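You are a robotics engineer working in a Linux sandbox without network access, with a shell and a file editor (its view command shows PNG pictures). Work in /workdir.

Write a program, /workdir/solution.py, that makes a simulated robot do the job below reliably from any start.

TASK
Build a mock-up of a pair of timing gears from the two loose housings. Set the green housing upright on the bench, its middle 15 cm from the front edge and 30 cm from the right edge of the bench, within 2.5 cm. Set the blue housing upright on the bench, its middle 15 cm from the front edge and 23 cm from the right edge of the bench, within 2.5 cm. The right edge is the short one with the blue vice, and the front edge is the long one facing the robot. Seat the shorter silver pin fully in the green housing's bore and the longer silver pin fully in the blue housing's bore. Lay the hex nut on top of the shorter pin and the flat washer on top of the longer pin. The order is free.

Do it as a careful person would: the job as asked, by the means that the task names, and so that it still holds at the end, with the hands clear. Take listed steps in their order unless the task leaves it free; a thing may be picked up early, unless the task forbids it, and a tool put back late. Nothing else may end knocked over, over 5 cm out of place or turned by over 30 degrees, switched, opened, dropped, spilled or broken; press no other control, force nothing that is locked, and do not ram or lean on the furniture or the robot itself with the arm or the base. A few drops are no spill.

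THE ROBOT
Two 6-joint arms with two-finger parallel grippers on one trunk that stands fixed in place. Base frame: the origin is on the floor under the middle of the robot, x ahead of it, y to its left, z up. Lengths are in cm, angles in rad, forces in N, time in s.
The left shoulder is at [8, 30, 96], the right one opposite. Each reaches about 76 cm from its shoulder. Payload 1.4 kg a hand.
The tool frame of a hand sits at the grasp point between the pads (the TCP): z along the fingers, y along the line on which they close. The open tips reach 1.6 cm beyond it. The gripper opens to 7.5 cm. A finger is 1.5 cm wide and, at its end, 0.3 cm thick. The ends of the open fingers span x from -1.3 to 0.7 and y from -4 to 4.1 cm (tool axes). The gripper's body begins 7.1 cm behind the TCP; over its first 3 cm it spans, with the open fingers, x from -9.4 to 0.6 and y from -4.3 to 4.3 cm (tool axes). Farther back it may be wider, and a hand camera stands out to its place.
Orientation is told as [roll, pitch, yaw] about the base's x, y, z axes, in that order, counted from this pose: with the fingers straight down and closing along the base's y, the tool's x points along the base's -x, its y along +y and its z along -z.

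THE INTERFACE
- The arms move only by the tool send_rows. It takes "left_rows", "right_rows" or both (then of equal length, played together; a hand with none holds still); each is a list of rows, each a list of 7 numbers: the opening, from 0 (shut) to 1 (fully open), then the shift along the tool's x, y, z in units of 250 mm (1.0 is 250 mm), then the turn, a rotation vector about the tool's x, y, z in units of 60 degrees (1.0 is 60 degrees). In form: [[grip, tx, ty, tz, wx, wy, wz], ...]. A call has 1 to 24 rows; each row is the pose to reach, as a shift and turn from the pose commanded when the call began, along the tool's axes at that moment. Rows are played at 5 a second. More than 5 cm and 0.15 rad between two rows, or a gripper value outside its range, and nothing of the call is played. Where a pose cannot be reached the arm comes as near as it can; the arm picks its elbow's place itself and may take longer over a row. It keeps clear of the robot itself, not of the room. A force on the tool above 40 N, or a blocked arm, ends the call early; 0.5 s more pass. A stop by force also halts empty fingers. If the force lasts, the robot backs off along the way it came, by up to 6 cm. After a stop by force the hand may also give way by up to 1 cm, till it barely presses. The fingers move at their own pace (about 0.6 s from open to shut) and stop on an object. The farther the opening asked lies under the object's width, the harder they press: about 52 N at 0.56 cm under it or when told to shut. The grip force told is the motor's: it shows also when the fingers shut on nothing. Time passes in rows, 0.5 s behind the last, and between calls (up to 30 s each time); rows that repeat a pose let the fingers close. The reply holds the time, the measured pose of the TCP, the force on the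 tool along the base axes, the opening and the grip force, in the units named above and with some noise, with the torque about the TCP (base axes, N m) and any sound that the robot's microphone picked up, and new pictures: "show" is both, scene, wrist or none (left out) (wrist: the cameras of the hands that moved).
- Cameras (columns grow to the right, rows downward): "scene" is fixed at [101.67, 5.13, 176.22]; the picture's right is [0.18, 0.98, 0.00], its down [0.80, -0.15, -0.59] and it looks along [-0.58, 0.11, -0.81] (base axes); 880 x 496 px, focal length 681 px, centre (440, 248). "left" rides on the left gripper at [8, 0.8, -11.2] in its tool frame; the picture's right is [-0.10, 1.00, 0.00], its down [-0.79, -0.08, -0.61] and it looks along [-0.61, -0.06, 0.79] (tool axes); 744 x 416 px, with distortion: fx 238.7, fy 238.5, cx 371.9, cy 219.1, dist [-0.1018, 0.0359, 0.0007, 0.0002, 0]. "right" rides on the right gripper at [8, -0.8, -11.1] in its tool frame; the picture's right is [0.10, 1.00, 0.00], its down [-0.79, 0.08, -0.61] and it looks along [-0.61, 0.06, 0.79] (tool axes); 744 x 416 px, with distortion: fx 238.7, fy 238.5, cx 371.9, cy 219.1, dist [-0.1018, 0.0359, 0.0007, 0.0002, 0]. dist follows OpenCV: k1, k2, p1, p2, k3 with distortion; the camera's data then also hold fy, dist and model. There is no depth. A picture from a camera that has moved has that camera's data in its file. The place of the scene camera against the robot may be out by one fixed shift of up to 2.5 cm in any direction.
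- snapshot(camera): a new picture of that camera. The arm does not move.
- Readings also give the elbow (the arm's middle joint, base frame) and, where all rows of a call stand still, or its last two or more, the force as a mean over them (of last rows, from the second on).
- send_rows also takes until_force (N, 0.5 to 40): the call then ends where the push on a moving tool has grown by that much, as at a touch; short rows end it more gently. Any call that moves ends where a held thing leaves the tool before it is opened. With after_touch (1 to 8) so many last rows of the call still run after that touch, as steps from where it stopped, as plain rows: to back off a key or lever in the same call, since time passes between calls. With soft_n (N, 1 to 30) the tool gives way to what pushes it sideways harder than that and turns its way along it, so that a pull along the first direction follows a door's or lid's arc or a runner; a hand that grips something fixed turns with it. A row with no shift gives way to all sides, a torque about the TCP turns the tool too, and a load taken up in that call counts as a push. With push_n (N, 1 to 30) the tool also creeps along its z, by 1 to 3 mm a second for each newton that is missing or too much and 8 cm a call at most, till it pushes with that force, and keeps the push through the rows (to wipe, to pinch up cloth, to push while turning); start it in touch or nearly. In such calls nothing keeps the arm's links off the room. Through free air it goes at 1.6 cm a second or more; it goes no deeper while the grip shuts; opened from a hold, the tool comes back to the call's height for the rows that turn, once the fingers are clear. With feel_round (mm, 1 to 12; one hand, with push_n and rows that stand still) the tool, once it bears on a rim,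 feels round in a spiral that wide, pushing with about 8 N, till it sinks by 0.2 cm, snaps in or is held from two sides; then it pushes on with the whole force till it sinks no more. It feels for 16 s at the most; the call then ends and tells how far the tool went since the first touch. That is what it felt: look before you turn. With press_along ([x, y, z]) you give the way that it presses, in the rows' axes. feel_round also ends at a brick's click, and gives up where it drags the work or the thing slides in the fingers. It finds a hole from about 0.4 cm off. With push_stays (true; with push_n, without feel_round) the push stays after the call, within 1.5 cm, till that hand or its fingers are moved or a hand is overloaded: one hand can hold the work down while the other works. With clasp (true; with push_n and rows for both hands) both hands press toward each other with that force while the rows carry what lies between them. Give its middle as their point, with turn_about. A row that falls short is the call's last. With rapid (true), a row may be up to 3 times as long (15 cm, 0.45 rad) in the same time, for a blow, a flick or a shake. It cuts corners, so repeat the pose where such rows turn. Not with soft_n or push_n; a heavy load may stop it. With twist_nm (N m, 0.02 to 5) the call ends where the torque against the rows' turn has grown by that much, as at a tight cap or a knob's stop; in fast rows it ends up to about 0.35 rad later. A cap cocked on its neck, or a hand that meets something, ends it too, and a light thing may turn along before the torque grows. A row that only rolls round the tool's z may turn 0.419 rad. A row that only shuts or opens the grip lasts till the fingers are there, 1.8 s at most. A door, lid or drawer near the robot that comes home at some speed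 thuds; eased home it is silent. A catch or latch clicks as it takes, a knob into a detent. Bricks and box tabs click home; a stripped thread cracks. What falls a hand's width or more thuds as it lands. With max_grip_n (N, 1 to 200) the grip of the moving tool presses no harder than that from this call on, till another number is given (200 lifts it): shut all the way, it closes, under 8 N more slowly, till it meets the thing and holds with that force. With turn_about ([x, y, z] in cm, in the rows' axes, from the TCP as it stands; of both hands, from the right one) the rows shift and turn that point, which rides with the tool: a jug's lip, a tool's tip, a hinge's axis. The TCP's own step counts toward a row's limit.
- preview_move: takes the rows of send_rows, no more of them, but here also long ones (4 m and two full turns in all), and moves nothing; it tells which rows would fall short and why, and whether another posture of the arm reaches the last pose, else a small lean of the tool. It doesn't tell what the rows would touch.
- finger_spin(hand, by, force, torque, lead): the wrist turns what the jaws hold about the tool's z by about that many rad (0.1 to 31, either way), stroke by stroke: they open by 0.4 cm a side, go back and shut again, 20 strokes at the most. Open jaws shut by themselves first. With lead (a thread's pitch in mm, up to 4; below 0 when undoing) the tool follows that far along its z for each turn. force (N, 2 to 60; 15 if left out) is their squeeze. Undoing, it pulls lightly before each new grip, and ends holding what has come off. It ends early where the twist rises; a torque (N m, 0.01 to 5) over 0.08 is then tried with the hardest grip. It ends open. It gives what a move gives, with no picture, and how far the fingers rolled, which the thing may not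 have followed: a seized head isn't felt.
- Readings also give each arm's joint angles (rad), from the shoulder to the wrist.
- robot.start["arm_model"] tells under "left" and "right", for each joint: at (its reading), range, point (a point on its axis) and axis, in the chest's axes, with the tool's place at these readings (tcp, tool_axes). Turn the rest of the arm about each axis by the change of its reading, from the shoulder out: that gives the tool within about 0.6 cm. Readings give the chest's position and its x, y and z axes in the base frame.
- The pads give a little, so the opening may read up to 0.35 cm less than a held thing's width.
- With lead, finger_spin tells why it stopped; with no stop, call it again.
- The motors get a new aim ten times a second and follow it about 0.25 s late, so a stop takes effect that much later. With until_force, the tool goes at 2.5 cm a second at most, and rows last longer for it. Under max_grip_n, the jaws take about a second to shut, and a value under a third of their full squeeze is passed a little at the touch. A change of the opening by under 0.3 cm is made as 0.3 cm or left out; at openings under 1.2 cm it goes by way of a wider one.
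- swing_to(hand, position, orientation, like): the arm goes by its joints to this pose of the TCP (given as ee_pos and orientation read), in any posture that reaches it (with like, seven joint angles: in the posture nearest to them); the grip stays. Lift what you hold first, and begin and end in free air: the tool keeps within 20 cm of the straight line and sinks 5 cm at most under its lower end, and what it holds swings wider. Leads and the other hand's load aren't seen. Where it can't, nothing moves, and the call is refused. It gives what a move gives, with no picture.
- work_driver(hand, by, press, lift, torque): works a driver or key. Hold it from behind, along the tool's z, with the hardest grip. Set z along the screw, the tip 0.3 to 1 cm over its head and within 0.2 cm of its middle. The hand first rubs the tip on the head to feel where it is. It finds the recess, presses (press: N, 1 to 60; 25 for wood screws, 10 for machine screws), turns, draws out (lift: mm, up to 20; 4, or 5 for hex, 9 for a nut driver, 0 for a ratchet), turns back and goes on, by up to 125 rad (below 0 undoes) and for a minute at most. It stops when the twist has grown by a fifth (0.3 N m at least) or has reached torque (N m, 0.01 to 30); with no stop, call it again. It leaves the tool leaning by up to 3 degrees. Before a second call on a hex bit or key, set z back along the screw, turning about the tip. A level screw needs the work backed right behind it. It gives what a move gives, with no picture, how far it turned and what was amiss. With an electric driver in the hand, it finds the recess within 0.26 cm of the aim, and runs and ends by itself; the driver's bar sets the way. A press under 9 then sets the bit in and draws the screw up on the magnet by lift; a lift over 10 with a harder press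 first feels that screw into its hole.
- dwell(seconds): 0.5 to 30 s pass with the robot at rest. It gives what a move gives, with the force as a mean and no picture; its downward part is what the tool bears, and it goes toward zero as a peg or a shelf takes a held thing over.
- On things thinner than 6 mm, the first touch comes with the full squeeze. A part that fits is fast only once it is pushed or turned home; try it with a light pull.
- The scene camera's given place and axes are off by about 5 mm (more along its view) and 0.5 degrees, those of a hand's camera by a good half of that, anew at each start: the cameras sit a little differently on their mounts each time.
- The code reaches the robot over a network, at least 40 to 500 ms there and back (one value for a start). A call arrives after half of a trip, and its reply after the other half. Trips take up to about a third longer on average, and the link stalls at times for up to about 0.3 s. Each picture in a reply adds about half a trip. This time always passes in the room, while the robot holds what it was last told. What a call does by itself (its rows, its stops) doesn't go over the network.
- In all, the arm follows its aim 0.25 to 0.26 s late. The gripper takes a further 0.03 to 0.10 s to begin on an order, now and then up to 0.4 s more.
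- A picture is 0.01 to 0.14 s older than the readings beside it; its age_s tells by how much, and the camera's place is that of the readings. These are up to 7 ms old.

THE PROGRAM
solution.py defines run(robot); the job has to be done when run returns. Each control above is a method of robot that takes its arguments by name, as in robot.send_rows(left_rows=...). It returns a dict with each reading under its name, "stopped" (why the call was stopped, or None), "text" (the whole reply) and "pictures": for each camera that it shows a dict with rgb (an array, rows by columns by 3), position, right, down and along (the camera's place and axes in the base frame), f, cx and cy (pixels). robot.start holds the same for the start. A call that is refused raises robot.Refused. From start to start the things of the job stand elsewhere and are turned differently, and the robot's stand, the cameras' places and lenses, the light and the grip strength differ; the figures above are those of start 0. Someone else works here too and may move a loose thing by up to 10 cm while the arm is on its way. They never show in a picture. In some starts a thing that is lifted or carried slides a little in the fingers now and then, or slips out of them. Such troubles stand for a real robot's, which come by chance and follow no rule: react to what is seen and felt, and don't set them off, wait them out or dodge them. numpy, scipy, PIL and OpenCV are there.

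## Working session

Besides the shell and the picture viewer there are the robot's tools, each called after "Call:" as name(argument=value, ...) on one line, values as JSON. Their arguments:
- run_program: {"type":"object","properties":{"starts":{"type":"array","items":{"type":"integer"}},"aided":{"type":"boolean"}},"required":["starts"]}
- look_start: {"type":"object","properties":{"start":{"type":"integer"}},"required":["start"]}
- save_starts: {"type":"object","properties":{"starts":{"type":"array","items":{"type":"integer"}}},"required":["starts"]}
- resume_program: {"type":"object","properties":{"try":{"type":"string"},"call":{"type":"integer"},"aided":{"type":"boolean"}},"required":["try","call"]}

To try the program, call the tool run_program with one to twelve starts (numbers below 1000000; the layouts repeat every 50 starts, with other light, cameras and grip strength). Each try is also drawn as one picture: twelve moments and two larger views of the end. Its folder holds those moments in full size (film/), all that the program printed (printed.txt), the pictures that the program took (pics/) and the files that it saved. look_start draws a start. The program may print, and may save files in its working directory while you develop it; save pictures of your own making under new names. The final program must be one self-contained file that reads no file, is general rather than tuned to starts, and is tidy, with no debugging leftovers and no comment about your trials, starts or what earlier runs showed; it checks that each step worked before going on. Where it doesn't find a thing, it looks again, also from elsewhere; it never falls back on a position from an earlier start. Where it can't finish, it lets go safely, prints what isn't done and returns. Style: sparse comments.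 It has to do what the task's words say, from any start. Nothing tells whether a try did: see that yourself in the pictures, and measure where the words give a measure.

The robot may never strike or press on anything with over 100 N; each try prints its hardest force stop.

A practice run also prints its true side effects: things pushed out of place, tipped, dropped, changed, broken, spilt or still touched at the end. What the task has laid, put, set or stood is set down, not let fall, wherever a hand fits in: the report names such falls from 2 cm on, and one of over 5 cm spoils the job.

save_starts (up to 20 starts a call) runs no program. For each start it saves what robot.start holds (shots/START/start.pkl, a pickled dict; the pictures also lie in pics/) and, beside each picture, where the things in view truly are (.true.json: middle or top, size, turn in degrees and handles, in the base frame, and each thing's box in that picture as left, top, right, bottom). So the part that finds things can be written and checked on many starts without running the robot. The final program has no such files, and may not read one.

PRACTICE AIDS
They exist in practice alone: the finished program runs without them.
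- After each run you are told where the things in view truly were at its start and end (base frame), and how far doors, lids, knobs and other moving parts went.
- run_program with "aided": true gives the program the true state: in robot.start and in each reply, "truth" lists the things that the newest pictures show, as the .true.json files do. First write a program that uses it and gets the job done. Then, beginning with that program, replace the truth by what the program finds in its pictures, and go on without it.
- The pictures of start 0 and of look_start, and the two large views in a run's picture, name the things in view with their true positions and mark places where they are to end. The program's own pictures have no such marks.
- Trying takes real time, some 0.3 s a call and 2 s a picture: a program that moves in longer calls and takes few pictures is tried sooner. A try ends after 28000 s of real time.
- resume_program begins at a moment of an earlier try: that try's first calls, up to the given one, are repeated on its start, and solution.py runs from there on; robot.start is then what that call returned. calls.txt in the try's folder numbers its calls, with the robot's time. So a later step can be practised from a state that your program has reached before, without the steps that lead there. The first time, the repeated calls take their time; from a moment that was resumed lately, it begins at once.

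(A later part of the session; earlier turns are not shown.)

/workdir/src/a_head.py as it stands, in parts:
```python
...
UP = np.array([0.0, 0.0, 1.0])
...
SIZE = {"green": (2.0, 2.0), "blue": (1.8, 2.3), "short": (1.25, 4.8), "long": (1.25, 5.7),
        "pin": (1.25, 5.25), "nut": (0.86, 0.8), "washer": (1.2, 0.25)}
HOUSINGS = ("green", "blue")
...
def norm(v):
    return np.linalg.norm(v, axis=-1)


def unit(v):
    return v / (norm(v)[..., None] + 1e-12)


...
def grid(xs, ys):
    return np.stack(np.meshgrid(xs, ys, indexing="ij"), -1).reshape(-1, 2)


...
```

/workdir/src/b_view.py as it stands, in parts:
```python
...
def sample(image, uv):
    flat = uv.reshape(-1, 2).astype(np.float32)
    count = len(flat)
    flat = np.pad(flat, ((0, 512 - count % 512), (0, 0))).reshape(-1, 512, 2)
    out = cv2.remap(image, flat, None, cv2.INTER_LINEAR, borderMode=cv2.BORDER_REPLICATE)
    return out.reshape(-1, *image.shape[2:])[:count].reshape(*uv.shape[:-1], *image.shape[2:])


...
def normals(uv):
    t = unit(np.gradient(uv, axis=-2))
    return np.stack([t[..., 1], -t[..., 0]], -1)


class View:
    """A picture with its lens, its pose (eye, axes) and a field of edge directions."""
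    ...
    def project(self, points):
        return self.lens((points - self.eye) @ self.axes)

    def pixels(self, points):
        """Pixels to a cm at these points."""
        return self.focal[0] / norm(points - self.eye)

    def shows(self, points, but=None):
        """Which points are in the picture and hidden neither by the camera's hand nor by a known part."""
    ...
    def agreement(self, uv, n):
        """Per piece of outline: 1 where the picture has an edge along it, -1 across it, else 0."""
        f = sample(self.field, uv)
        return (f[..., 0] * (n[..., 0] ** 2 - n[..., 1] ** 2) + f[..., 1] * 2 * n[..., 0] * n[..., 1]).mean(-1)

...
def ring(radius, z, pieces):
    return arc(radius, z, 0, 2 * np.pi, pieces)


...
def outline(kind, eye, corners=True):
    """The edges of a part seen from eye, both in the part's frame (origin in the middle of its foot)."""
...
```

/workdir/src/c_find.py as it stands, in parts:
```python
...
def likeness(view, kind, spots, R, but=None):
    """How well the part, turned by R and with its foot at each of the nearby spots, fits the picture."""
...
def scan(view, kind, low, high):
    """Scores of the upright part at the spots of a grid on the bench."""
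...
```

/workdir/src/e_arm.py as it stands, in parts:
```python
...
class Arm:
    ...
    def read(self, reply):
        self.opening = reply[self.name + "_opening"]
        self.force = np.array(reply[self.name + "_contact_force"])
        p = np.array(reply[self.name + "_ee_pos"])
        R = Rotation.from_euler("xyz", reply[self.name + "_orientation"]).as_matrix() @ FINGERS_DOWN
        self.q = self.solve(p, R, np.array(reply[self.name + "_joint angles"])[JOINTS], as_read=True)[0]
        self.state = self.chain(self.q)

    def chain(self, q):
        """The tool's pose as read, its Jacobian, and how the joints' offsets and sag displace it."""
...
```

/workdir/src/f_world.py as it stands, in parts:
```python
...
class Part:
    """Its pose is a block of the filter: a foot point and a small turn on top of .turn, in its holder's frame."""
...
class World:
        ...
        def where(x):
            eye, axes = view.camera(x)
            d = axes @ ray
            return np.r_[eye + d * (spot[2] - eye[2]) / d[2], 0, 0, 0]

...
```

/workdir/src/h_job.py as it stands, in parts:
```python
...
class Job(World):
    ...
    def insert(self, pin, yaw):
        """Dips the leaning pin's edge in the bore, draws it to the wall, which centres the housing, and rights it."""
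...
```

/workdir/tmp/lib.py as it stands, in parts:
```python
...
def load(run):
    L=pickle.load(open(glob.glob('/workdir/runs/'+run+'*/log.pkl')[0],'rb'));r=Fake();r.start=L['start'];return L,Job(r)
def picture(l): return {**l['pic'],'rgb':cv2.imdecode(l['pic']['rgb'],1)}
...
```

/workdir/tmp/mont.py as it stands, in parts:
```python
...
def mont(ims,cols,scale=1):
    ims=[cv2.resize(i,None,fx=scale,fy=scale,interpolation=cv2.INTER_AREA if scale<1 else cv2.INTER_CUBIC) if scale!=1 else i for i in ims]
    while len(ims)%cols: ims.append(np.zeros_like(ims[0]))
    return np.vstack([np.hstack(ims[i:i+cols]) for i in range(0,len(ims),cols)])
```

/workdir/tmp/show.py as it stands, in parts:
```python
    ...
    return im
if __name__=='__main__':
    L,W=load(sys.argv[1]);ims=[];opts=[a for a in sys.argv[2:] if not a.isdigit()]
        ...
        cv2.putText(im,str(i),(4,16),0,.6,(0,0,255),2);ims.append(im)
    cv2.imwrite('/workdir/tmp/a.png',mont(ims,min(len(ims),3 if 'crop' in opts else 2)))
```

```bash
cd /workdir; cat > tmp/ds.py <<'EOF'
exec(open('/workdir/tmp/lib.py').read());sys.path.insert(0,'/workdir/tmp');from mont import mont
def views(pat='*'):
    for f in sorted(glob.glob(f'/workdir/tmp/ds/{pat}.pkl')):
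        for o in pickle.load(open(f,'rb')):
            v=View(picture(o));v.eye,v.axes,v.hand=o['eye'],o['axes'],o['hand'];v.arm=o['arm'];v.o=o;v.run=f.split('/')[-1][:-4]
            v.by={k:Part(k,k) for k in o['parts']};v.solids={v.by[k]:pr for k,pr in o['parts'].items()}
            yield v
EOF
cat > tmp/gal.py <<'EOF'
exec(open('/workdir/tmp/ds.py').read())
ims={'nut':[],'washer':[]}
for v in views():
    if v.o['i']>7 and v.o['i']%4: continue
    for k in ims:
        if k not in v.by: continue
        p=v.o['parts'][k][0]+UP*SIZE[k][1]
        if v.shows(p+ring(1.2,0,3).reshape(-1,3),v.by[k]).mean()<.9 or (v.arm and v.pixels(p)<6.5): continue
        g=np.linspace(-2.2,2.2,64);P=p+np.c_[grid(g,g),np.zeros(64*64)]
        im=sample(v.rgb,v.project(P)).reshape(64,64,3)[...,::-1].clip(0,255).astype(np.uint8).copy()
        el=np.degrees(np.arcsin(unit(v.eye-p)[2]))
        cv2.putText(im,'%s%d %d'%((v.arm or 's')[0],v.pixels(p),el),(1,9),0,.33,(0,0,255));ims[k].append(im)
print({k:len(v) for k,v in ims.items()})
cv2.imwrite('/workdir/tmp/a.png',np.vstack([mont(ims[k][:72],18) for k in ims]))
EOF
python3 tmp/gal.py
```

```text
{'nut': 76, 'washer': 75}
```

View /workdir/tmp/a.png

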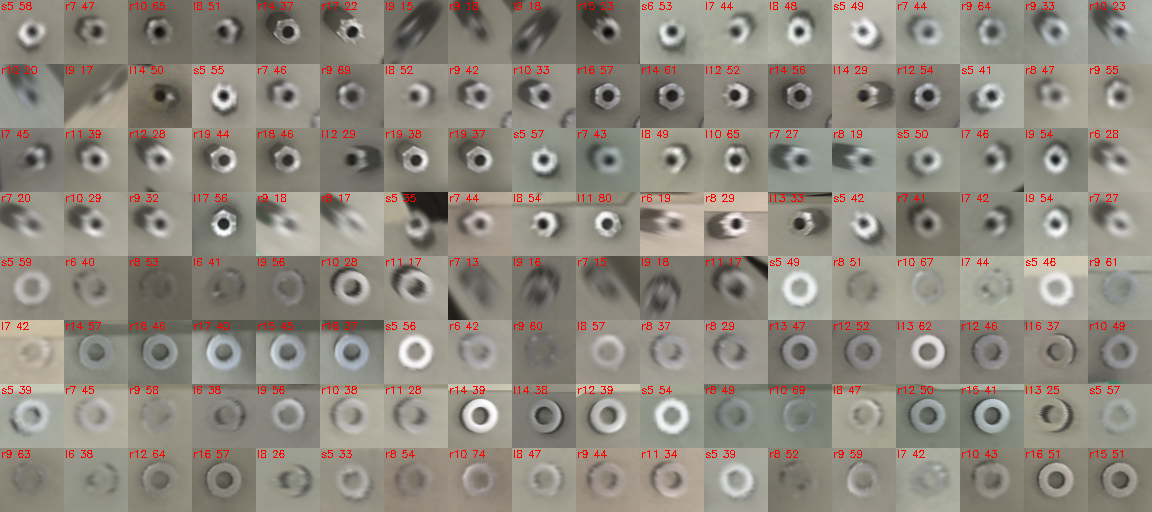

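```bash
cd /workdir; cat > tmp/t_pin.py <<'EOF'
exec(open('/workdir/tmp/ds.py').read())
rows=[]
g=np.c_[grid(np.arange(-2,2.01,.1),np.arange(-2,2.01,.1)),np.zeros(41*41)]
for v in views():
    if v.o['i']>15: continue
    for k in('short','long'):
        if k not in v.by or abs(v.o['parts'][k][0][2]-82)>.1: continue
        p=v.o['parts'][k][0]
        if min(norm(p-v.o['parts'][h][0]) for h in HOUSINGS if h in v.by)<2: continue
        e=p+outline(k,v.eye-p)
        sh=v.shows(e[:,1],v.by[k]).mean()
        if sh<.9 or v.pixels(p)<4: continue
        sc={q:likeness(v,q,p+g,np.eye(3),v.by[k]) for q in('short','long')}
        o='long' if k=='short' else 'short'
        rows.append((v.run,v.o['i'],v.arm or 's',k,v.pixels(p),np.degrees(np.arcsin(unit(v.eye-p)[2])),sc[k].max(),sc[k].max()-sc[o].max(),norm(g[np.argmax(sc[k])])))
for r in sorted(rows,key=lambda r:r[7])[:25]: print('%s %d %s %s px%.1f el%.0f  %.2f %.2f d%.1f'%r)
A=np.array([r[4:] for r in rows]);s=np.array([r[2]=='s' for r in rows])
print('scene',np.sort(A[s,3]))
for lo,hi in((4,6),(6,8),(8,11),(11,30)):
    m=~s&(A[:,0]>lo)&(A[:,0]<hi);print(lo,hi,m.sum(),np.percentile(A[m,3],[0,5,20,50,80]))
EOF
python3 tmp/t_pin.py
```

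```text
Traceback (most recent call last):
  File "/workdir/tmp/t_pin.py", line 9, in <module>
    if min(norm(p-v.o['parts'][h][0]) for h in HOUSINGS if h in v.by)<2: continue
       ~~~^^^^^^^^^^^^^^^^^^^^^^^^^^^^^^^^^^^^^^^^^^^^^^^^^^^^^^^^^^^
ValueError: min() iterable argument is empty
```

```bash
cd /workdir; sed -i 's/if min(norm(p-v.o\[.parts.\]\[h\]\[0\]) for h in HOUSINGS if h in v.by)<2/if min([9]+[norm(p-v.o["parts"][h][0]) for h in HOUSINGS if h in v.by])<2/' tmp/t_pin.py; python3 tmp/t_pin.py
```

```text
011_start13 15 right short px5.2 el12  0.07 -0.05 d2.7
012_start8 10 left short px8.9 el18  0.65 -0.04 d0.2
012_start2 15 right short px6.2 el15  0.75 -0.04 d0.2
012_start2 8 right short px5.7 el14  0.71 -0.02 d0.1
011_start3 15 right short px5.0 el11  0.75 -0.02 d1.5
012_start6 0 s short px6.1 el38  0.81 -0.01 d0.0
012_start1 15 right short px9.3 el18  0.77 -0.00 d0.1
012_start6 12 left short px8.5 el23  0.74 0.01 d0.4
012_start2 0 s short px6.2 el66  0.83 0.02 d0.0
011_start13 5 right short px6.5 el17  0.69 0.02 d0.1
012_start0 0 s short px6.4 el63  0.77 0.03 d0.1
011_start18 2 right long px5.9 el33  0.78 0.03 d0.2
011_start3 6 right short px5.0 el11  0.78 0.03 d0.4
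012_start4 9 left short px7.1 el28  0.55 0.04 d0.6
011_start3 0 s short px5.9 el58  0.84 0.05 d0.0
012_start2 9 right short px5.5 el15  0.78 0.05 d0.4
012_start8 14 right short px6.6 el20  0.69 0.05 d0.4
012_start4 0 s long px5.8 el58  0.71 0.05 d0.0
012_start4 0 s short px5.5 el53  0.80 0.06 d0.1
012_start2 7 right short px4.9 el13  0.74 0.06 d0.2
012_start0 9 left long px4.5 el20  0.66 0.07 d0.6
011_start13 0 s long px5.9 el66  0.80 0.07 d0.0
012_start2 6 right long px7.8 el29  0.68 0.08 d0.1
012_start0 0 s long px5.9 el55  0.77 0.08 d0.0
012_start6 3 left long px4.5 el27  0.71 0.08 d0.7
scene [-0.01  0.02  0.03  0.05  0.05  0.06  0.07  0.08  0.09  0.09  0.09  0.09  0.1   0.1   0.1   0.11  0.11  0.12]
4 6 31 [-0.05 -0.02  0.06  0.15  0.24]
6 8 35 [-0.04  0.04  0.12  0.17  0.23]
8 11 26 [-0.04 -0.    0.11  0.15  0.26]
11 30 22 [0.15 0.15 0.16 0.18 0.26]
```

```bash
cd /workdir; cat > tmp/t_nw.py <<'EOF'
exec(open('/workdir/tmp/ds.py').read())
import t_det
def scenes():
    for s in t_det.S:
        st,T,c=t_det.load(s);v=View(st['pictures']['scene']);off=[]
        for k in HOUSINGS:
            P,sc=scan(v,k,c-2,c+[34,70]);d=P[np.argmax(sc)]-T[k]
            if sc.max()>.7: off.append(d)
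        v.eye=v.eye-np.mean(off,0);v.arm=None;v.run='sc%d'%s;v.o=dict(i=0,corner=c,parts={k:(p,np.eye(3)) for k,p in T.items()})
        v.by={k:Part(k,k) for k in T};v.solids={v.by[k]:pr for k,pr in v.o['parts'].items()};yield v
import itertools
res=[]
for v in itertools.chain(scenes(),views()):
    if v.o['i']>9: continue
    c=v.o['corner'];parts=v.o['parts']
    v.solids={p:x for p,x in v.solids.items() if p.kind not in('nut','washer')}
    if not('nut' in parts and 'washer' in parts): continue
    for k,o in(('nut','washer'),('washer','nut')):
        P,sc=scan(v,k,c-2,c+[30,70])
        if not len(P): continue
        d,do=norm(P-parts[k][0]),norm(P-parts[o][0])
        oth=np.min([norm(P-parts[q][0])-SIZE[q][0]-SIZE[k][0] for q in parts if q not in(k,o)]+[d*0+9],0)
        def best(m):
            if not m.any(): return np.nan,np.zeros(2)
            i=np.argmax(np.where(m,sc,-9));return sc[i],P[i,:2]-c
        t=best(d<1)[0] if (d<.3).any() else np.nan
        r=best(do<1.5)[0];near=P[:,0]<c[0]+24
        f=best((d>2.5)&(do>2.5)&(oth>0)&near);g=best((d>2.5)&(do>2.5)&(oth>0)&~near)
        p=parts[k][0]
        res.append((v.run,v.o['i'],v.arm is not None,k,v.pixels(p),t,r,f[0],g[0],f[1],g[1]))
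for k in('nut','washer'):
  for hand in(0,1):
    R=[r for r in res if r[3]==k and r[2]==hand];A=np.array([r[4:9] for r in R])
    print(k,'hand' if hand else 'scene',len(R),'true',np.nanpercentile(A[:,1],[0,5,20,50]),'on rival',np.nanpercentile(A[:,2],[50,90,100]),'false near',np.nanpercentile(A[:,3],[50,90,97,100]),'far',np.nanpercentile(A[:,4],[50,90,100]))
    if 'v' in sys.argv:
      for r in R:
        if r[7]>.4 or r[5]<.4 and not hand: print('   ',r[0],r[1],np.array(r[4:9]),r[9])
EOF
time python3 tmp/t_nw.py
```

```text
nut scene 69 true [0.47 0.54 0.6  0.66] on rival [0.6  0.81 0.89] false near [0.31 0.43 0.51 0.74] far [0.45 0.55 0.6 ]
nut hand 76 true [0.36 0.58 0.67 0.73] on rival [0.52 0.71 0.84] false near [0.43 0.57 0.66 0.71] far [0.28 0.51 0.71]
washer scene 69 true [0.4  0.43 0.61 0.8 ] on rival [0.46 0.55 0.59] false near [0.26 0.39 0.45 0.6 ] far [0.59 0.71 0.8 ]
washer hand 76 true [0.3  0.35 0.48 0.62] on rival [0.4  0.51 0.67] false near [0.32 0.53 0.6  0.69] far [0.4  0.59 0.78]
real	4m35.582s
user	4m35.352s
sys	0m0.230s
```

```bash
cd /workdir; cat > tmp/mkcand.py <<'EOF'
src=open('/workdir/tmp/t_nw.py').read();exec(src[:src.index('import itertools')])
out=[]
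for v in (scenes() if sys.argv[1]=='s' else views()):
    if v.o['i']>15: continue
    c=v.o['corner'];parts=v.o['parts']
    if not all(k in parts for k in('nut','washer','green','blue','short','long')): continue
    v.solids={p:x for p,x in v.solids.items() if p.kind not in('nut','washer')}
    cands=[]
    for k,o in(('nut','washer'),('washer','nut')):
        P,sc=scan(v,k,c-2,c+[32,70])
        if not len(P): continue
        for q,(p,_) in v.solids.items(): sc[norm(P-p)<SIZE[q.kind][0]+SIZE[k][0]]=-9
        for want in(k,o):
            m=norm(P-parts[want][0])<1
            if (norm(P-parts[want][0])<.3).any(): i=np.argmax(np.where(m,sc,-9));cands.append((k,'true' if want==k else 'rival',P[i],sc[i]))
            sc[norm(P-parts[want][0])<2]=-9
        for _ in range(5):
            i=np.argmax(sc)
            if sc[i]<.2:break
            cands.append((k,'false',P[i],sc[i]));sc[norm(P-P[i])<1.5]=-9
    rgb=v.rgb;v.rgb=rgb.astype(np.float16);v.field=v.field.astype(np.float16)
    out.append((v.__dict__|dict(solids={p.kind:x for p,x in v.solids.items()},by=None,o={k:x for k,x in v.o.items() if k!='pic'}),cands))
pickle.dump(out,open(f'/workdir/tmp/cand_{sys.argv[1]}.pkl','wb'))
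EOF
(OMP_NUM_THREADS=1 python3 tmp/mkcand.py s & OMP_NUM_THREADS=1 python3 tmp/mkcand.py h; wait); ls -la tmp/cand*
```

```text
-rw-r--r-- 1 agent agent 392840253 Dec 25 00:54 tmp/cand_h.pkl
-rw-r--r-- 1 agent agent 314425638 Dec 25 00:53 tmp/cand_s.pkl
```

```bash
cd /workdir; cat > tmp/cand.py <<'EOF'
exec(open('/workdir/tmp/ds.py').read())
def cands():
    for f in 'sh':
        for d,C in pickle.load(open(f'/workdir/tmp/cand_{f}.pkl','rb')):
            v=View.__new__(View);v.__dict__.update(d);v.rgb=v.rgb.astype(np.float32);v.field=v.field.astype(np.float32)
            v.by={k:Part(k,k) for k in v.solids};v.solids={v.by[k]:x for k,x in v.solids.items()}
            yield v,C
def patch(v,p,n=56,r=2.8):
    g=np.linspace(-r,r,n);P=p+np.c_[grid(g,g),np.zeros(n*n)]
    return sample(v.rgb,v.project(P)).reshape(n,n,3)[...,::-1].clip(0,255).astype(np.uint8).copy()
if __name__=='__main__':
    ims={'nut':[],'washer':[]}
    for v,C in cands():
        for k,lab,p,sc in C:
            el=np.degrees(np.arcsin(unit(v.eye-p)[2]))
            if lab=='false' and el>25 and v.pixels(p)>4.5:
                im=patch(v,p+UP*SIZE[k][1]);cv2.putText(im,'%s %.2f'%((v.arm or 's')[0],sc),(1,9),0,.33,(0,0,255));ims[k].append((sc,im))
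    cv2.imwrite('/workdir/tmp/a.png',np.vstack([mont([i for _,i in sorted(ims[k],key=lambda a:-a[0])[:80]],20) for k in ims]))
EOF
python3 tmp/cand.py
```

```text
(no output)
```

View /workdir/tmp/a.png

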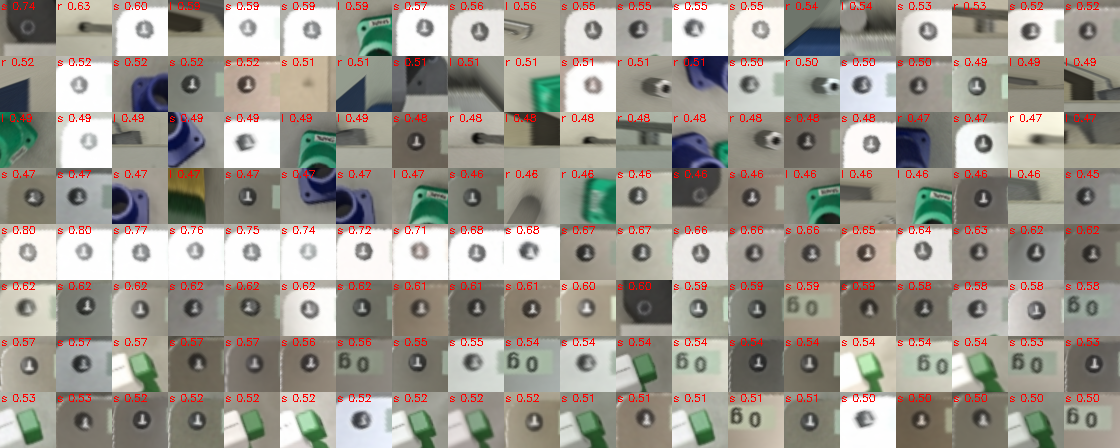

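```bash
cd /workdir; cat > tmp/feat.py <<'EOF'
exec(open('/workdir/tmp/cand.py').read().split("if __name__")[0])
out=[]
g=np.c_[grid(np.arange(-.3,.31,.1),np.arange(-.3,.31,.1)),np.zeros(49)]
for v,C in cands():
    for k,lab,p,sc in C:
        el=np.degrees(np.arcsin(unit(v.eye-p)[2]));spots=p+g;h=SIZE[k][1]
        edges=outline(k,v.eye-p,False);uv=v.project(spots[:,None,None]+edges);ag=v.agreement(uv,normals(uv[24]))
        seen=v.shows((spots[:,None,None]+edges)[:,:,1])
        radii=np.array([.1,.25,.45,.65,.92,1.2,1.5,1.9,2.3])
        rings=np.array([ring(r,h if r<1.3 else h/2,4).reshape(-1,3) for r in radii]);uv=v.project(spots[:,None,None]+rings)
        out.append(dict(run=v.run,i=v.o['i'],hand=v.arm is not None,k=k,lab=lab,sc=sc,el=el,px=v.pixels(p),rel=p[:2]-v.o['corner'],ag=ag.astype('f4'),seen=seen,
            L=np.log(sample(v.rgb,uv)+10).astype('f2'),B=sample(v.field[...,2],uv).astype('f2'),vis=v.shows(p+rings),noise=v.noise,im=patch(v,p+UP*h)))
pickle.dump(out,open('/workdir/tmp/feat.pkl','wb'));print(len(out))
EOF
python3 tmp/feat.py
cat > tmp/f2.py <<'EOF'
import pickle,numpy as np,cv2,sys
sys.path.insert(0,'/workdir/tmp');from mont import mont
np.set_printoptions(precision=2,suppress=True,linewidth=200)
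F=[f for f in pickle.load(open('/workdir/tmp/feat.pkl','rb')) if f['el']>27 and f['px']>(6 if f['hand'] else 0)]
def feats(f):
    L=f['L'].astype('f4');G=L.mean(-1);ag=(f['ag']*f['seen']).sum(1)/np.maximum(f['seen'].sum(1),.7*f['seen'].shape[1])
    nut=f['k']=='nut';o=7 if nut else 7
    a=np.median(G[:,o],-1);mid=G[:,0].mean(-1)-a;face=G[:,3 if nut else 4]-a[:,None]
    q=np.percentile(face,[20,50,80],axis=-1)
    spread=np.abs(L[:,o]-np.median(L[:,o],1)[:,None]).max(-1)
    C=L-G[...,None];chroma=np.abs(C[:,3 if nut else 4].mean(1)-np.median(C[:,o],1)).max(-1)
    return dict(ag=ag,mid=mid,f20=q[0],f50=q[1],f80=q[2],sp=spread.mean(-1),sp75=np.percentile(spread,75,axis=-1),busy=f['B'][:,o].astype('f4').mean(-1),chroma=chroma,a=a,tint=np.abs(np.median(C[:,o],1)).max(-1))
if __name__=='__main__':
  for k in('nut','washer'):
    for lab in('true','rival','false'):
        R=[]
        for f in F:
            if f['k']==k and f['lab']==lab and (lab!='false' or f['sc']>.35):
                d=feats(f);i=np.argmax(d['ag']-(.5*d['mid'] if k=='nut' else 0));R.append([x[i] for x in d.values()])
        R=np.array(R);print(k,lab,len(R))
        for n,c in zip(d,R.T): print('    ',n.ljust(7),np.percentile(c,[0,3,10,50,90,97,100]))
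EOF
python3 tmp/f2.py
```

```text
2130
nut true 130
     ag      [0.4  0.52 0.57 0.67 0.77 0.83 0.86]
     mid     [-1.64 -1.48 -1.24 -0.94 -0.63 -0.5  -0.28]
     f20     [-0.49 -0.08 -0.05  0.09  0.22  0.29  0.34]
     f50     [-0.07 -0.01  0.06  0.17  0.33  0.4   0.42]
     f80     [0.01 0.06 0.14 0.28 0.45 0.5  0.6 ]
     sp      [0.01 0.02 0.02 0.04 0.09 0.19 0.39]
     sp75    [0.02 0.02 0.03 0.05 0.1  0.22 0.63]
     busy    [0.19 0.22 0.28 0.5  0.68 0.75 0.9 ]
     chroma  [0.   0.01 0.02 0.04 0.05 0.06 0.07]
     a       [4.74 4.8  4.88 5.03 5.15 5.23 5.51]
     tint    [0.02 0.03 0.04 0.06 0.09 0.11 0.14]
nut rival 129
     ag      [0.18 0.35 0.41 0.6  0.8  0.82 0.85]
     mid     [-0.69 -0.53 -0.43 -0.16 -0.06 -0.04 -0.04]
     f20     [-0.31 -0.27 -0.15 -0.04  0.17  0.25  0.35]
     f50     [-0.14 -0.09 -0.07  0.04  0.26  0.31  0.39]
     f80     [-0.12 -0.07 -0.04  0.09  0.32  0.39  0.46]
     sp      [0.01 0.01 0.01 0.02 0.06 0.12 0.24]
     sp75    [0.01 0.02 0.02 0.03 0.07 0.13 0.38]
     busy    [0.12 0.16 0.2  0.33 0.64 0.7  0.76]
     chroma  [0.   0.   0.01 0.03 0.05 0.05 0.09]
     a       [4.67 4.83 4.89 5.06 5.18 5.24 5.52]
     tint    [0.02 0.03 0.04 0.06 0.09 0.11 0.14]
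nut false 245
     ag      [0.21 0.27 0.31 0.43 0.55 0.59 0.77]
     mid     [-1.99 -1.42 -1.07 -0.65 -0.34 -0.21  0.45]
     f20     [-1.09 -0.92 -0.7  -0.44 -0.11 -0.01  0.36]
     f50     [-0.96 -0.53 -0.43 -0.19  0.01  0.19  0.57]
     f80     [-0.47 -0.26 -0.2  -0.05  0.2   0.34  0.66]
     sp      [0.   0.   0.02 0.11 0.54 0.63 0.76]
     sp75    [0.   0.   0.02 0.11 0.95 1.26 1.65]
     busy    [0.02 0.12 0.26 0.56 0.76 0.82 0.92]
     chroma  [0.   0.   0.   0.03 0.31 0.6  0.76]
     a       [4.05 4.35 4.65 5.03 5.32 5.58 5.58]
     tint    [0.   0.   0.02 0.06 0.1  0.13 0.41]
washer true 129
     ag      [0.26 0.34 0.45 0.75 0.91 0.92 0.95]
     mid     [-0.3  -0.23 -0.2  -0.1  -0.06 -0.04 -0.03]
     f20     [-0.55 -0.28 -0.13  0.1   0.36  0.46  0.53]
     f50     [-0.3  -0.22 -0.08  0.12  0.39  0.47  0.54]
     f80     [-0.15 -0.08 -0.04  0.16  0.43  0.48  0.56]
     sp      [0.01 0.01 0.01 0.02 0.07 0.13 0.25]
     sp75    [0.01 0.02 0.02 0.03 0.07 0.17 0.25]
     busy    [0.13 0.17 0.21 0.33 0.62 0.68 0.75]
     chroma  [0.   0.   0.01 0.04 0.05 0.07 0.11]
     a       [4.68 4.83 4.89 5.06 5.18 5.23 5.52]
     tint    [0.02 0.03 0.04 0.06 0.09 0.11 0.14]
washer rival 128
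     ag      [0.35 0.39 0.41 0.56 0.68 0.7  0.75]
     mid     [-1.4  -1.22 -0.97 -0.7  -0.26  0.07  0.35]
     f20     [-0.63 -0.56 -0.48 -0.16  0.01  0.05  0.09]
     f50     [-0.44 -0.33 -0.18 -0.01  0.08  0.11  0.19]
     f80     [-0.32 -0.15 -0.05  0.1   0.22  0.32  0.52]
     sp      [0.01 0.02 0.02 0.04 0.1  0.15 0.31]
     sp75    [0.02 0.02 0.03 0.05 0.11 0.18 0.27]
     busy    [0.21 0.25 0.31 0.5  0.66 0.73 0.9 ]
     chroma  [0.   0.01 0.01 0.02 0.03 0.04 0.04]
     a       [4.74 4.79 4.89 5.03 5.15 5.23 5.52]
     tint    [0.02 0.03 0.04 0.06 0.08 0.11 0.14]
washer false 228
     ag      [0.37 0.43 0.48 0.6  0.79 0.82 0.85]
     mid     [-0.64 -0.47 -0.29 -0.08  0.3   0.49  0.61]
     f20     [-0.74 -0.62 -0.5  -0.17  0.18  0.28  0.34]
     f50     [-0.55 -0.4  -0.31 -0.07  0.29  0.36  0.48]
     f80     [-0.37 -0.26 -0.21 -0.03  0.31  0.37  0.5 ]
     sp      [0.   0.   0.02 0.1  0.31 0.47 0.52]
     sp75    [0.   0.   0.02 0.11 0.46 0.89 1.14]
     busy    [0.08 0.13 0.29 0.6  0.81 0.9  0.96]
     chroma  [0.   0.   0.   0.02 0.13 0.18 0.25]
     a       [4.25 4.55 4.72 5.06 5.57 5.58 5.58]
     tint    [0.   0.   0.   0.06 0.1  0.16 0.38]
```

```bash
cd /workdir; cat > tmp/f3.py <<'EOF'
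exec(open('/workdir/tmp/f2.py').read().split("if __name__")[0])
D=[feats(f) for f in F];c=np.clip
def score(k,d):
    pen=1.5*c(d['sp']-.05,0,.25)
    if k=='nut': return d['ag']+.7*c(-d['mid']-.7,-.6,.1)-1.5*c(-d['f50'],0,.3)-pen
    return d['ag']-1.5*c(abs(d['mid']+.08)-.12,0,.3)-1.5*c(-d['f50']-.08,0,.3)-pen+.5*c(d['f20'],0,.2)
ims=[]
for k in('nut','washer'):
  for hand in(0,1):
    for lab in('true','rival','false'):
        R=[(score(k,d).max(),f) for f,d in zip(F,D) if f['k']==k and f['lab']==lab and f['hand']==hand];R.sort(key=lambda r:r[0]*(1 if lab=='true' else -1))
        print(k,hand,lab,len(R),np.array([r[0] for r in R[:14]]),np.median([r[0] for r in R]).round(2))
        for s,f in R[:10]:
            im=f['im'].copy();cv2.putText(im,'%s%.2f'%(lab[0],s),(1,9),0,.33,(0,0,255));cv2.putText(im,'%d,%d'%tuple(f['rel']),(1,53),0,.33,(255,0,0));ims.append(im)
cv2.imwrite('/workdir/tmp/a.png',mont(ims,30)[:,:]);
a=mont(ims,10);cv2.imwrite('/workdir/tmp/a.png',cv2.resize(np.hstack([a[:336],a[336:]]),None,fx=1.3,fy=1.3))
EOF
python3 tmp/f3.py
```

```text
nut 0 true 69 [0.09 0.14 0.23 0.36 0.42 0.46 0.48 0.51 0.52 0.55 0.58 0.59 0.6  0.6 ] 0.7
nut 0 rival 69 [0.47 0.47 0.44 0.44 0.43 0.42 0.4  0.4  0.4  0.4  0.4  0.4  0.39 0.38] 0.29
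nut 0 false 319 [0.39 0.35 0.35 0.35 0.34 0.34 0.33 0.33 0.33 0.33 0.32 0.32 0.31 0.3 ] 0.03
nut 1 true 61 [-0.23  0.35  0.46  0.53  0.58  0.58  0.6   0.61  0.61  0.63  0.64  0.65  0.66  0.67] 0.75
nut 1 rival 60 [0.71 0.44 0.41 0.38 0.37 0.34 0.32 0.32 0.32 0.32 0.31 0.31 0.31 0.3 ] 0.21
nut 1 false 140 [0.36 0.27 0.26 0.25 0.24 0.24 0.23 0.21 0.2  0.19 0.19 0.17 0.17 0.15] -0.12
washer 0 true 69 [0.39 0.4  0.43 0.44 0.44 0.47 0.47 0.58 0.61 0.61 0.62 0.63 0.64 0.65] 0.9
washer 0 rival 69 [0.64 0.63 0.63 0.63 0.63 0.62 0.61 0.6  0.6  0.59 0.57 0.57 0.57 0.57] 0.5
washer 0 false 345 [0.75 0.75 0.74 0.71 0.68 0.68 0.66 0.66 0.65 0.64 0.63 0.63 0.63 0.63] 0.39
washer 1 true 60 [0.26 0.29 0.3  0.3  0.33 0.34 0.35 0.37 0.4  0.41 0.45 0.47 0.47 0.48] 0.62
washer 1 rival 59 [0.62 0.61 0.58 0.56 0.55 0.51 0.5  0.5  0.49 0.48 0.48 0.48 0.47 0.46] 0.37
washer 1 false 48 [0.4  0.31 0.25 0.24 0.23 0.22 0.18 0.18 0.17 0.16 0.15 0.12 0.09 0.09] 0.04
```

View /workdir/tmp/a.png

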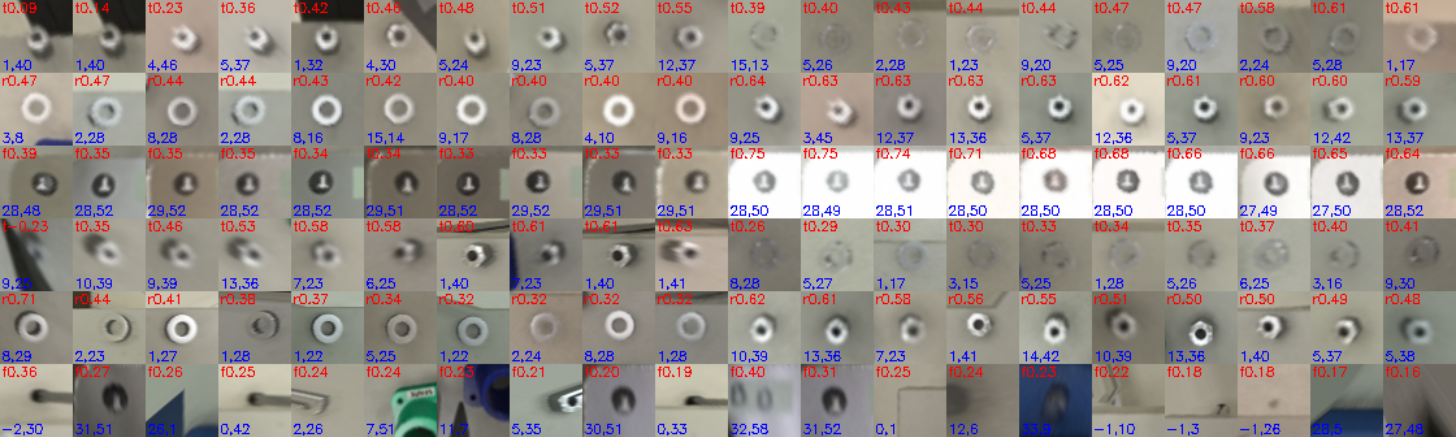

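```bash
cd /workdir; cat > tmp/f3.py <<'EOF'
exec(open('/workdir/tmp/f2.py').read().split("if __name__")[0])
c=np.clip
def score(f):
    G=f['L'].astype('f4').mean(-1);ag=(f['ag']*f['seen']).sum(1)/np.maximum(f['seen'].sum(1),.7*f['seen'].shape[1])
    a=np.median(G[:,7],-1);G=G-a[:,None,None]
    pen=1.5*c(np.percentile(np.abs(G[:,7]),60,axis=-1)-.04,0,.25)
    if f['k']=='nut':
        face=np.median(G[:,3],-1)
        return ag+.7*c(np.maximum(face,0)-G[:,0].mean(-1)-.8,-.7,.1)-2*c(-face,0,.3)-pen
    dark=np.percentile(G[:,:5].reshape(len(G),-1),15,axis=-1)
    return ag-2*c(-dark-.2,0,.3)-2*c(G[:,0].mean(-1)-.05,0,.3)-pen+.5*c(np.percentile(G[:,4],20,axis=-1),0,.2)
ims=[]
for k in('nut','washer'):
  for hand in(0,1):
    for lab in('true','rival','false'):
        R=[(score(f).max(),f) for f in F if f['k']==k and f['lab']==lab and f['hand']==hand];R.sort(key=lambda r:r[0]*(1 if lab=='true' else -1))
        print(k,hand,lab,len(R),np.array([r[0] for r in R[:14]]),np.median([r[0] for r in R]).round(2))
        for s,f in R[:10]:
            im=f['im'].copy();cv2.putText(im,'%s%.2f'%(lab[0],s),(1,9),0,.33,(0,0,255));cv2.putText(im,'%d,%d'%tuple(f['rel']),(1,53),0,.33,(255,0,0));ims.append(im)
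a=mont(ims,10);cv2.imwrite('/workdir/tmp/a.png',cv2.resize(np.hstack([a[:336],a[336:]]),None,fx=1.3,fy=1.3))
EOF
python3 tmp/f3.py
```

```text
nut 0 true 69 [0.36 0.4  0.44 0.47 0.51 0.52 0.59 0.59 0.59 0.6  0.62 0.63 0.64 0.64] 0.71
nut 0 rival 69 [0.6  0.57 0.52 0.51 0.51 0.5  0.5  0.49 0.49 0.49 0.48 0.48 0.48 0.48] 0.33
nut 0 false 319 [0.41 0.39 0.37 0.33 0.32 0.32 0.3  0.3  0.29 0.28 0.28 0.28 0.27 0.26] 0.03
nut 1 true 61 [-0.12  0.42  0.49  0.5   0.51  0.56  0.61  0.63  0.63  0.67  0.68  0.69  0.69  0.7 ] 0.75
nut 1 rival 60 [0.77 0.62 0.51 0.48 0.47 0.39 0.38 0.37 0.35 0.34 0.28 0.27 0.27 0.25] 0.15
nut 1 false 140 [0.56 0.4  0.4  0.34 0.32 0.3  0.29 0.27 0.27 0.26 0.25 0.24 0.23 0.23] -0.12
washer 0 true 69 [0.39 0.4  0.42 0.43 0.45 0.47 0.47 0.58 0.61 0.62 0.63 0.64 0.65 0.68] 0.91
washer 0 rival 69 [0.64 0.63 0.6  0.57 0.54 0.53 0.53 0.52 0.5  0.47 0.47 0.46 0.46 0.45] 0.21
washer 0 false 345 [0.68 0.61 0.61 0.59 0.58 0.58 0.57 0.56 0.55 0.55 0.55 0.55 0.55 0.54] 0.19
washer 1 true 60 [0.26 0.3  0.31 0.33 0.34 0.34 0.4  0.43 0.44 0.45 0.45 0.45 0.46 0.46] 0.6
washer 1 rival 59 [0.52 0.44 0.4  0.36 0.31 0.3  0.29 0.28 0.27 0.2  0.19 0.17 0.16 0.16] -0.03
washer 1 false 48 [0.38 0.36 0.31 0.3  0.3  0.29 0.27 0.27 0.27 0.26 0.25 0.25 0.25 0.24] 0.18
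```

View /workdir/tmp/a.png

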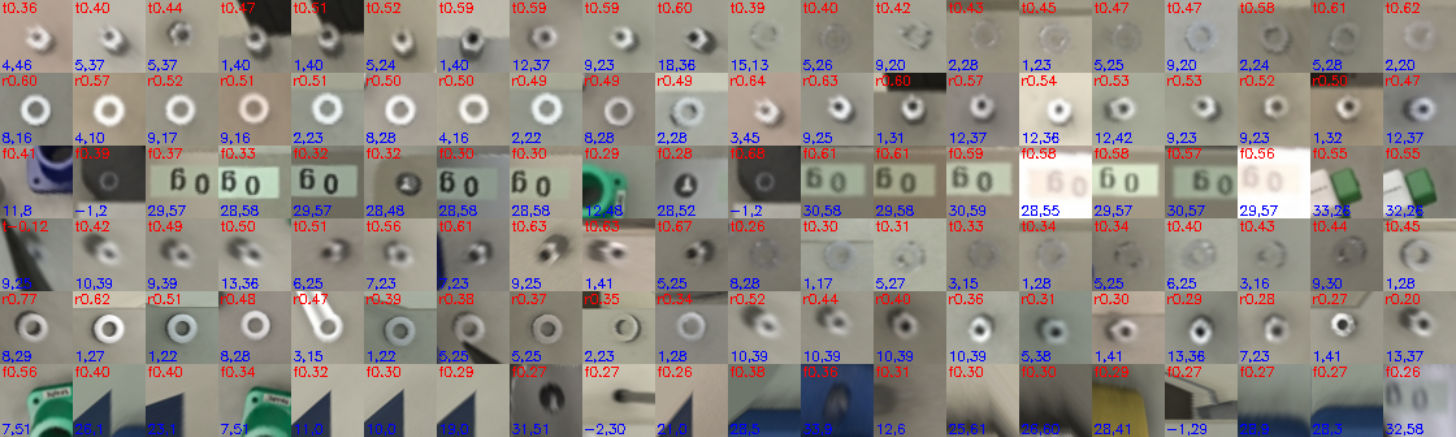

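```bash
cd /workdir; rm tmp/cand_*.pkl; tail -22 runs/011_start3/out.txt | cut -c1-140; python3 tmp/show.py 011_start3 18 19 20 38 39 40 41 crop raw
```

```text
     L29 l wa 0.32/1.1 jump [-0.05  0.03 -0.02]
124 plan washer left [ 45.     0.7  -53.68] cost 1.09 | T [ 0.1 -5.8] z-0.03 tilt 0
     L30 l wa 0.30/5.1 jump [0. 0. 0.]
126 find washer | T [ 0.1 -5.8] z-0.03 tilt 0
     L31 l wa 0.29/0.8 jump [0. 0. 0.]
     L32 l wa 0.25/1.5 jump [0. 0. 0.]
     L33 l wa 0.17/1.0 jump [0. 0. 0.]
     L34 s gr 0.74/1.1 bl 0.75/1.5 sh 0.35/0.3 lo 0.73/0.2 nu 0.54/0.6 jump 
     found wa* 0.78/-1.0 wa 0.83/0.2
     L35 r bl 0.66/0.3 wa 0.56/0.8 jump [0.05 0.04 0.  ]
136 plan washer left [ 15.   -57.38 -53.66] cost 0.10 | T [ 0.1 -5.8] z-0.03 tilt 0
     L36 l bl 0.81/1.0 lo 0.85/2.2 wa 0.73/1.6 jump [ 0.08  0.05 -0.07]
     L37 l bl 0.82/1.1 lo 0.63/2.9 wa 0.77/1.4 jump [ 0.09  0.09 -0.17]
147 at [ 0.03 -0.05  0.15] 5 | T [ 0.1 -5.8] z-0.03 tilt 0
148 grip 2.27 | T [ 0.  -5.9] z-0.03 tilt 0
148 route 6.70 | T [ 0.  -5.9] z-0.03 tilt 0
     L38 l gr 0.84/1.6 bl 0.85/1.1 sh 0.72/0.7 nu 0.86/0.8 wa 0.65/0.9 jump [-0.19 -0.18 -0.05]
     L39 l gr 0.84/1.2 bl 0.86/0.5 sh 0.80/0.8 lo 0.74/0.6 nu 0.86/0.3 wa 0.62/1.0 jump [-0.04 -0.07  0.  ]
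158 down [ 0.03 -0.03  0.08] | T [0.1 0.1] z5.78 tilt 0
     L40 l gr 0.82/1.4 bl 0.86/0.8 sh 0.78/0.0 nu 0.85/0.7 wa 0.54/0.5 jump [-0.06 -0.12 -0.02]
161 left [ 0.02 -0.07  0.  ] True | T [0.1 0.1] z5.67 tilt 0
     L41 r gr 0.83/0.2 bl 0.54/1.0 sh 0.40/3.6 nu 0.70/0.4 wa 0.63/1.6 jump [-0.02 -0.03 -0.03]
```

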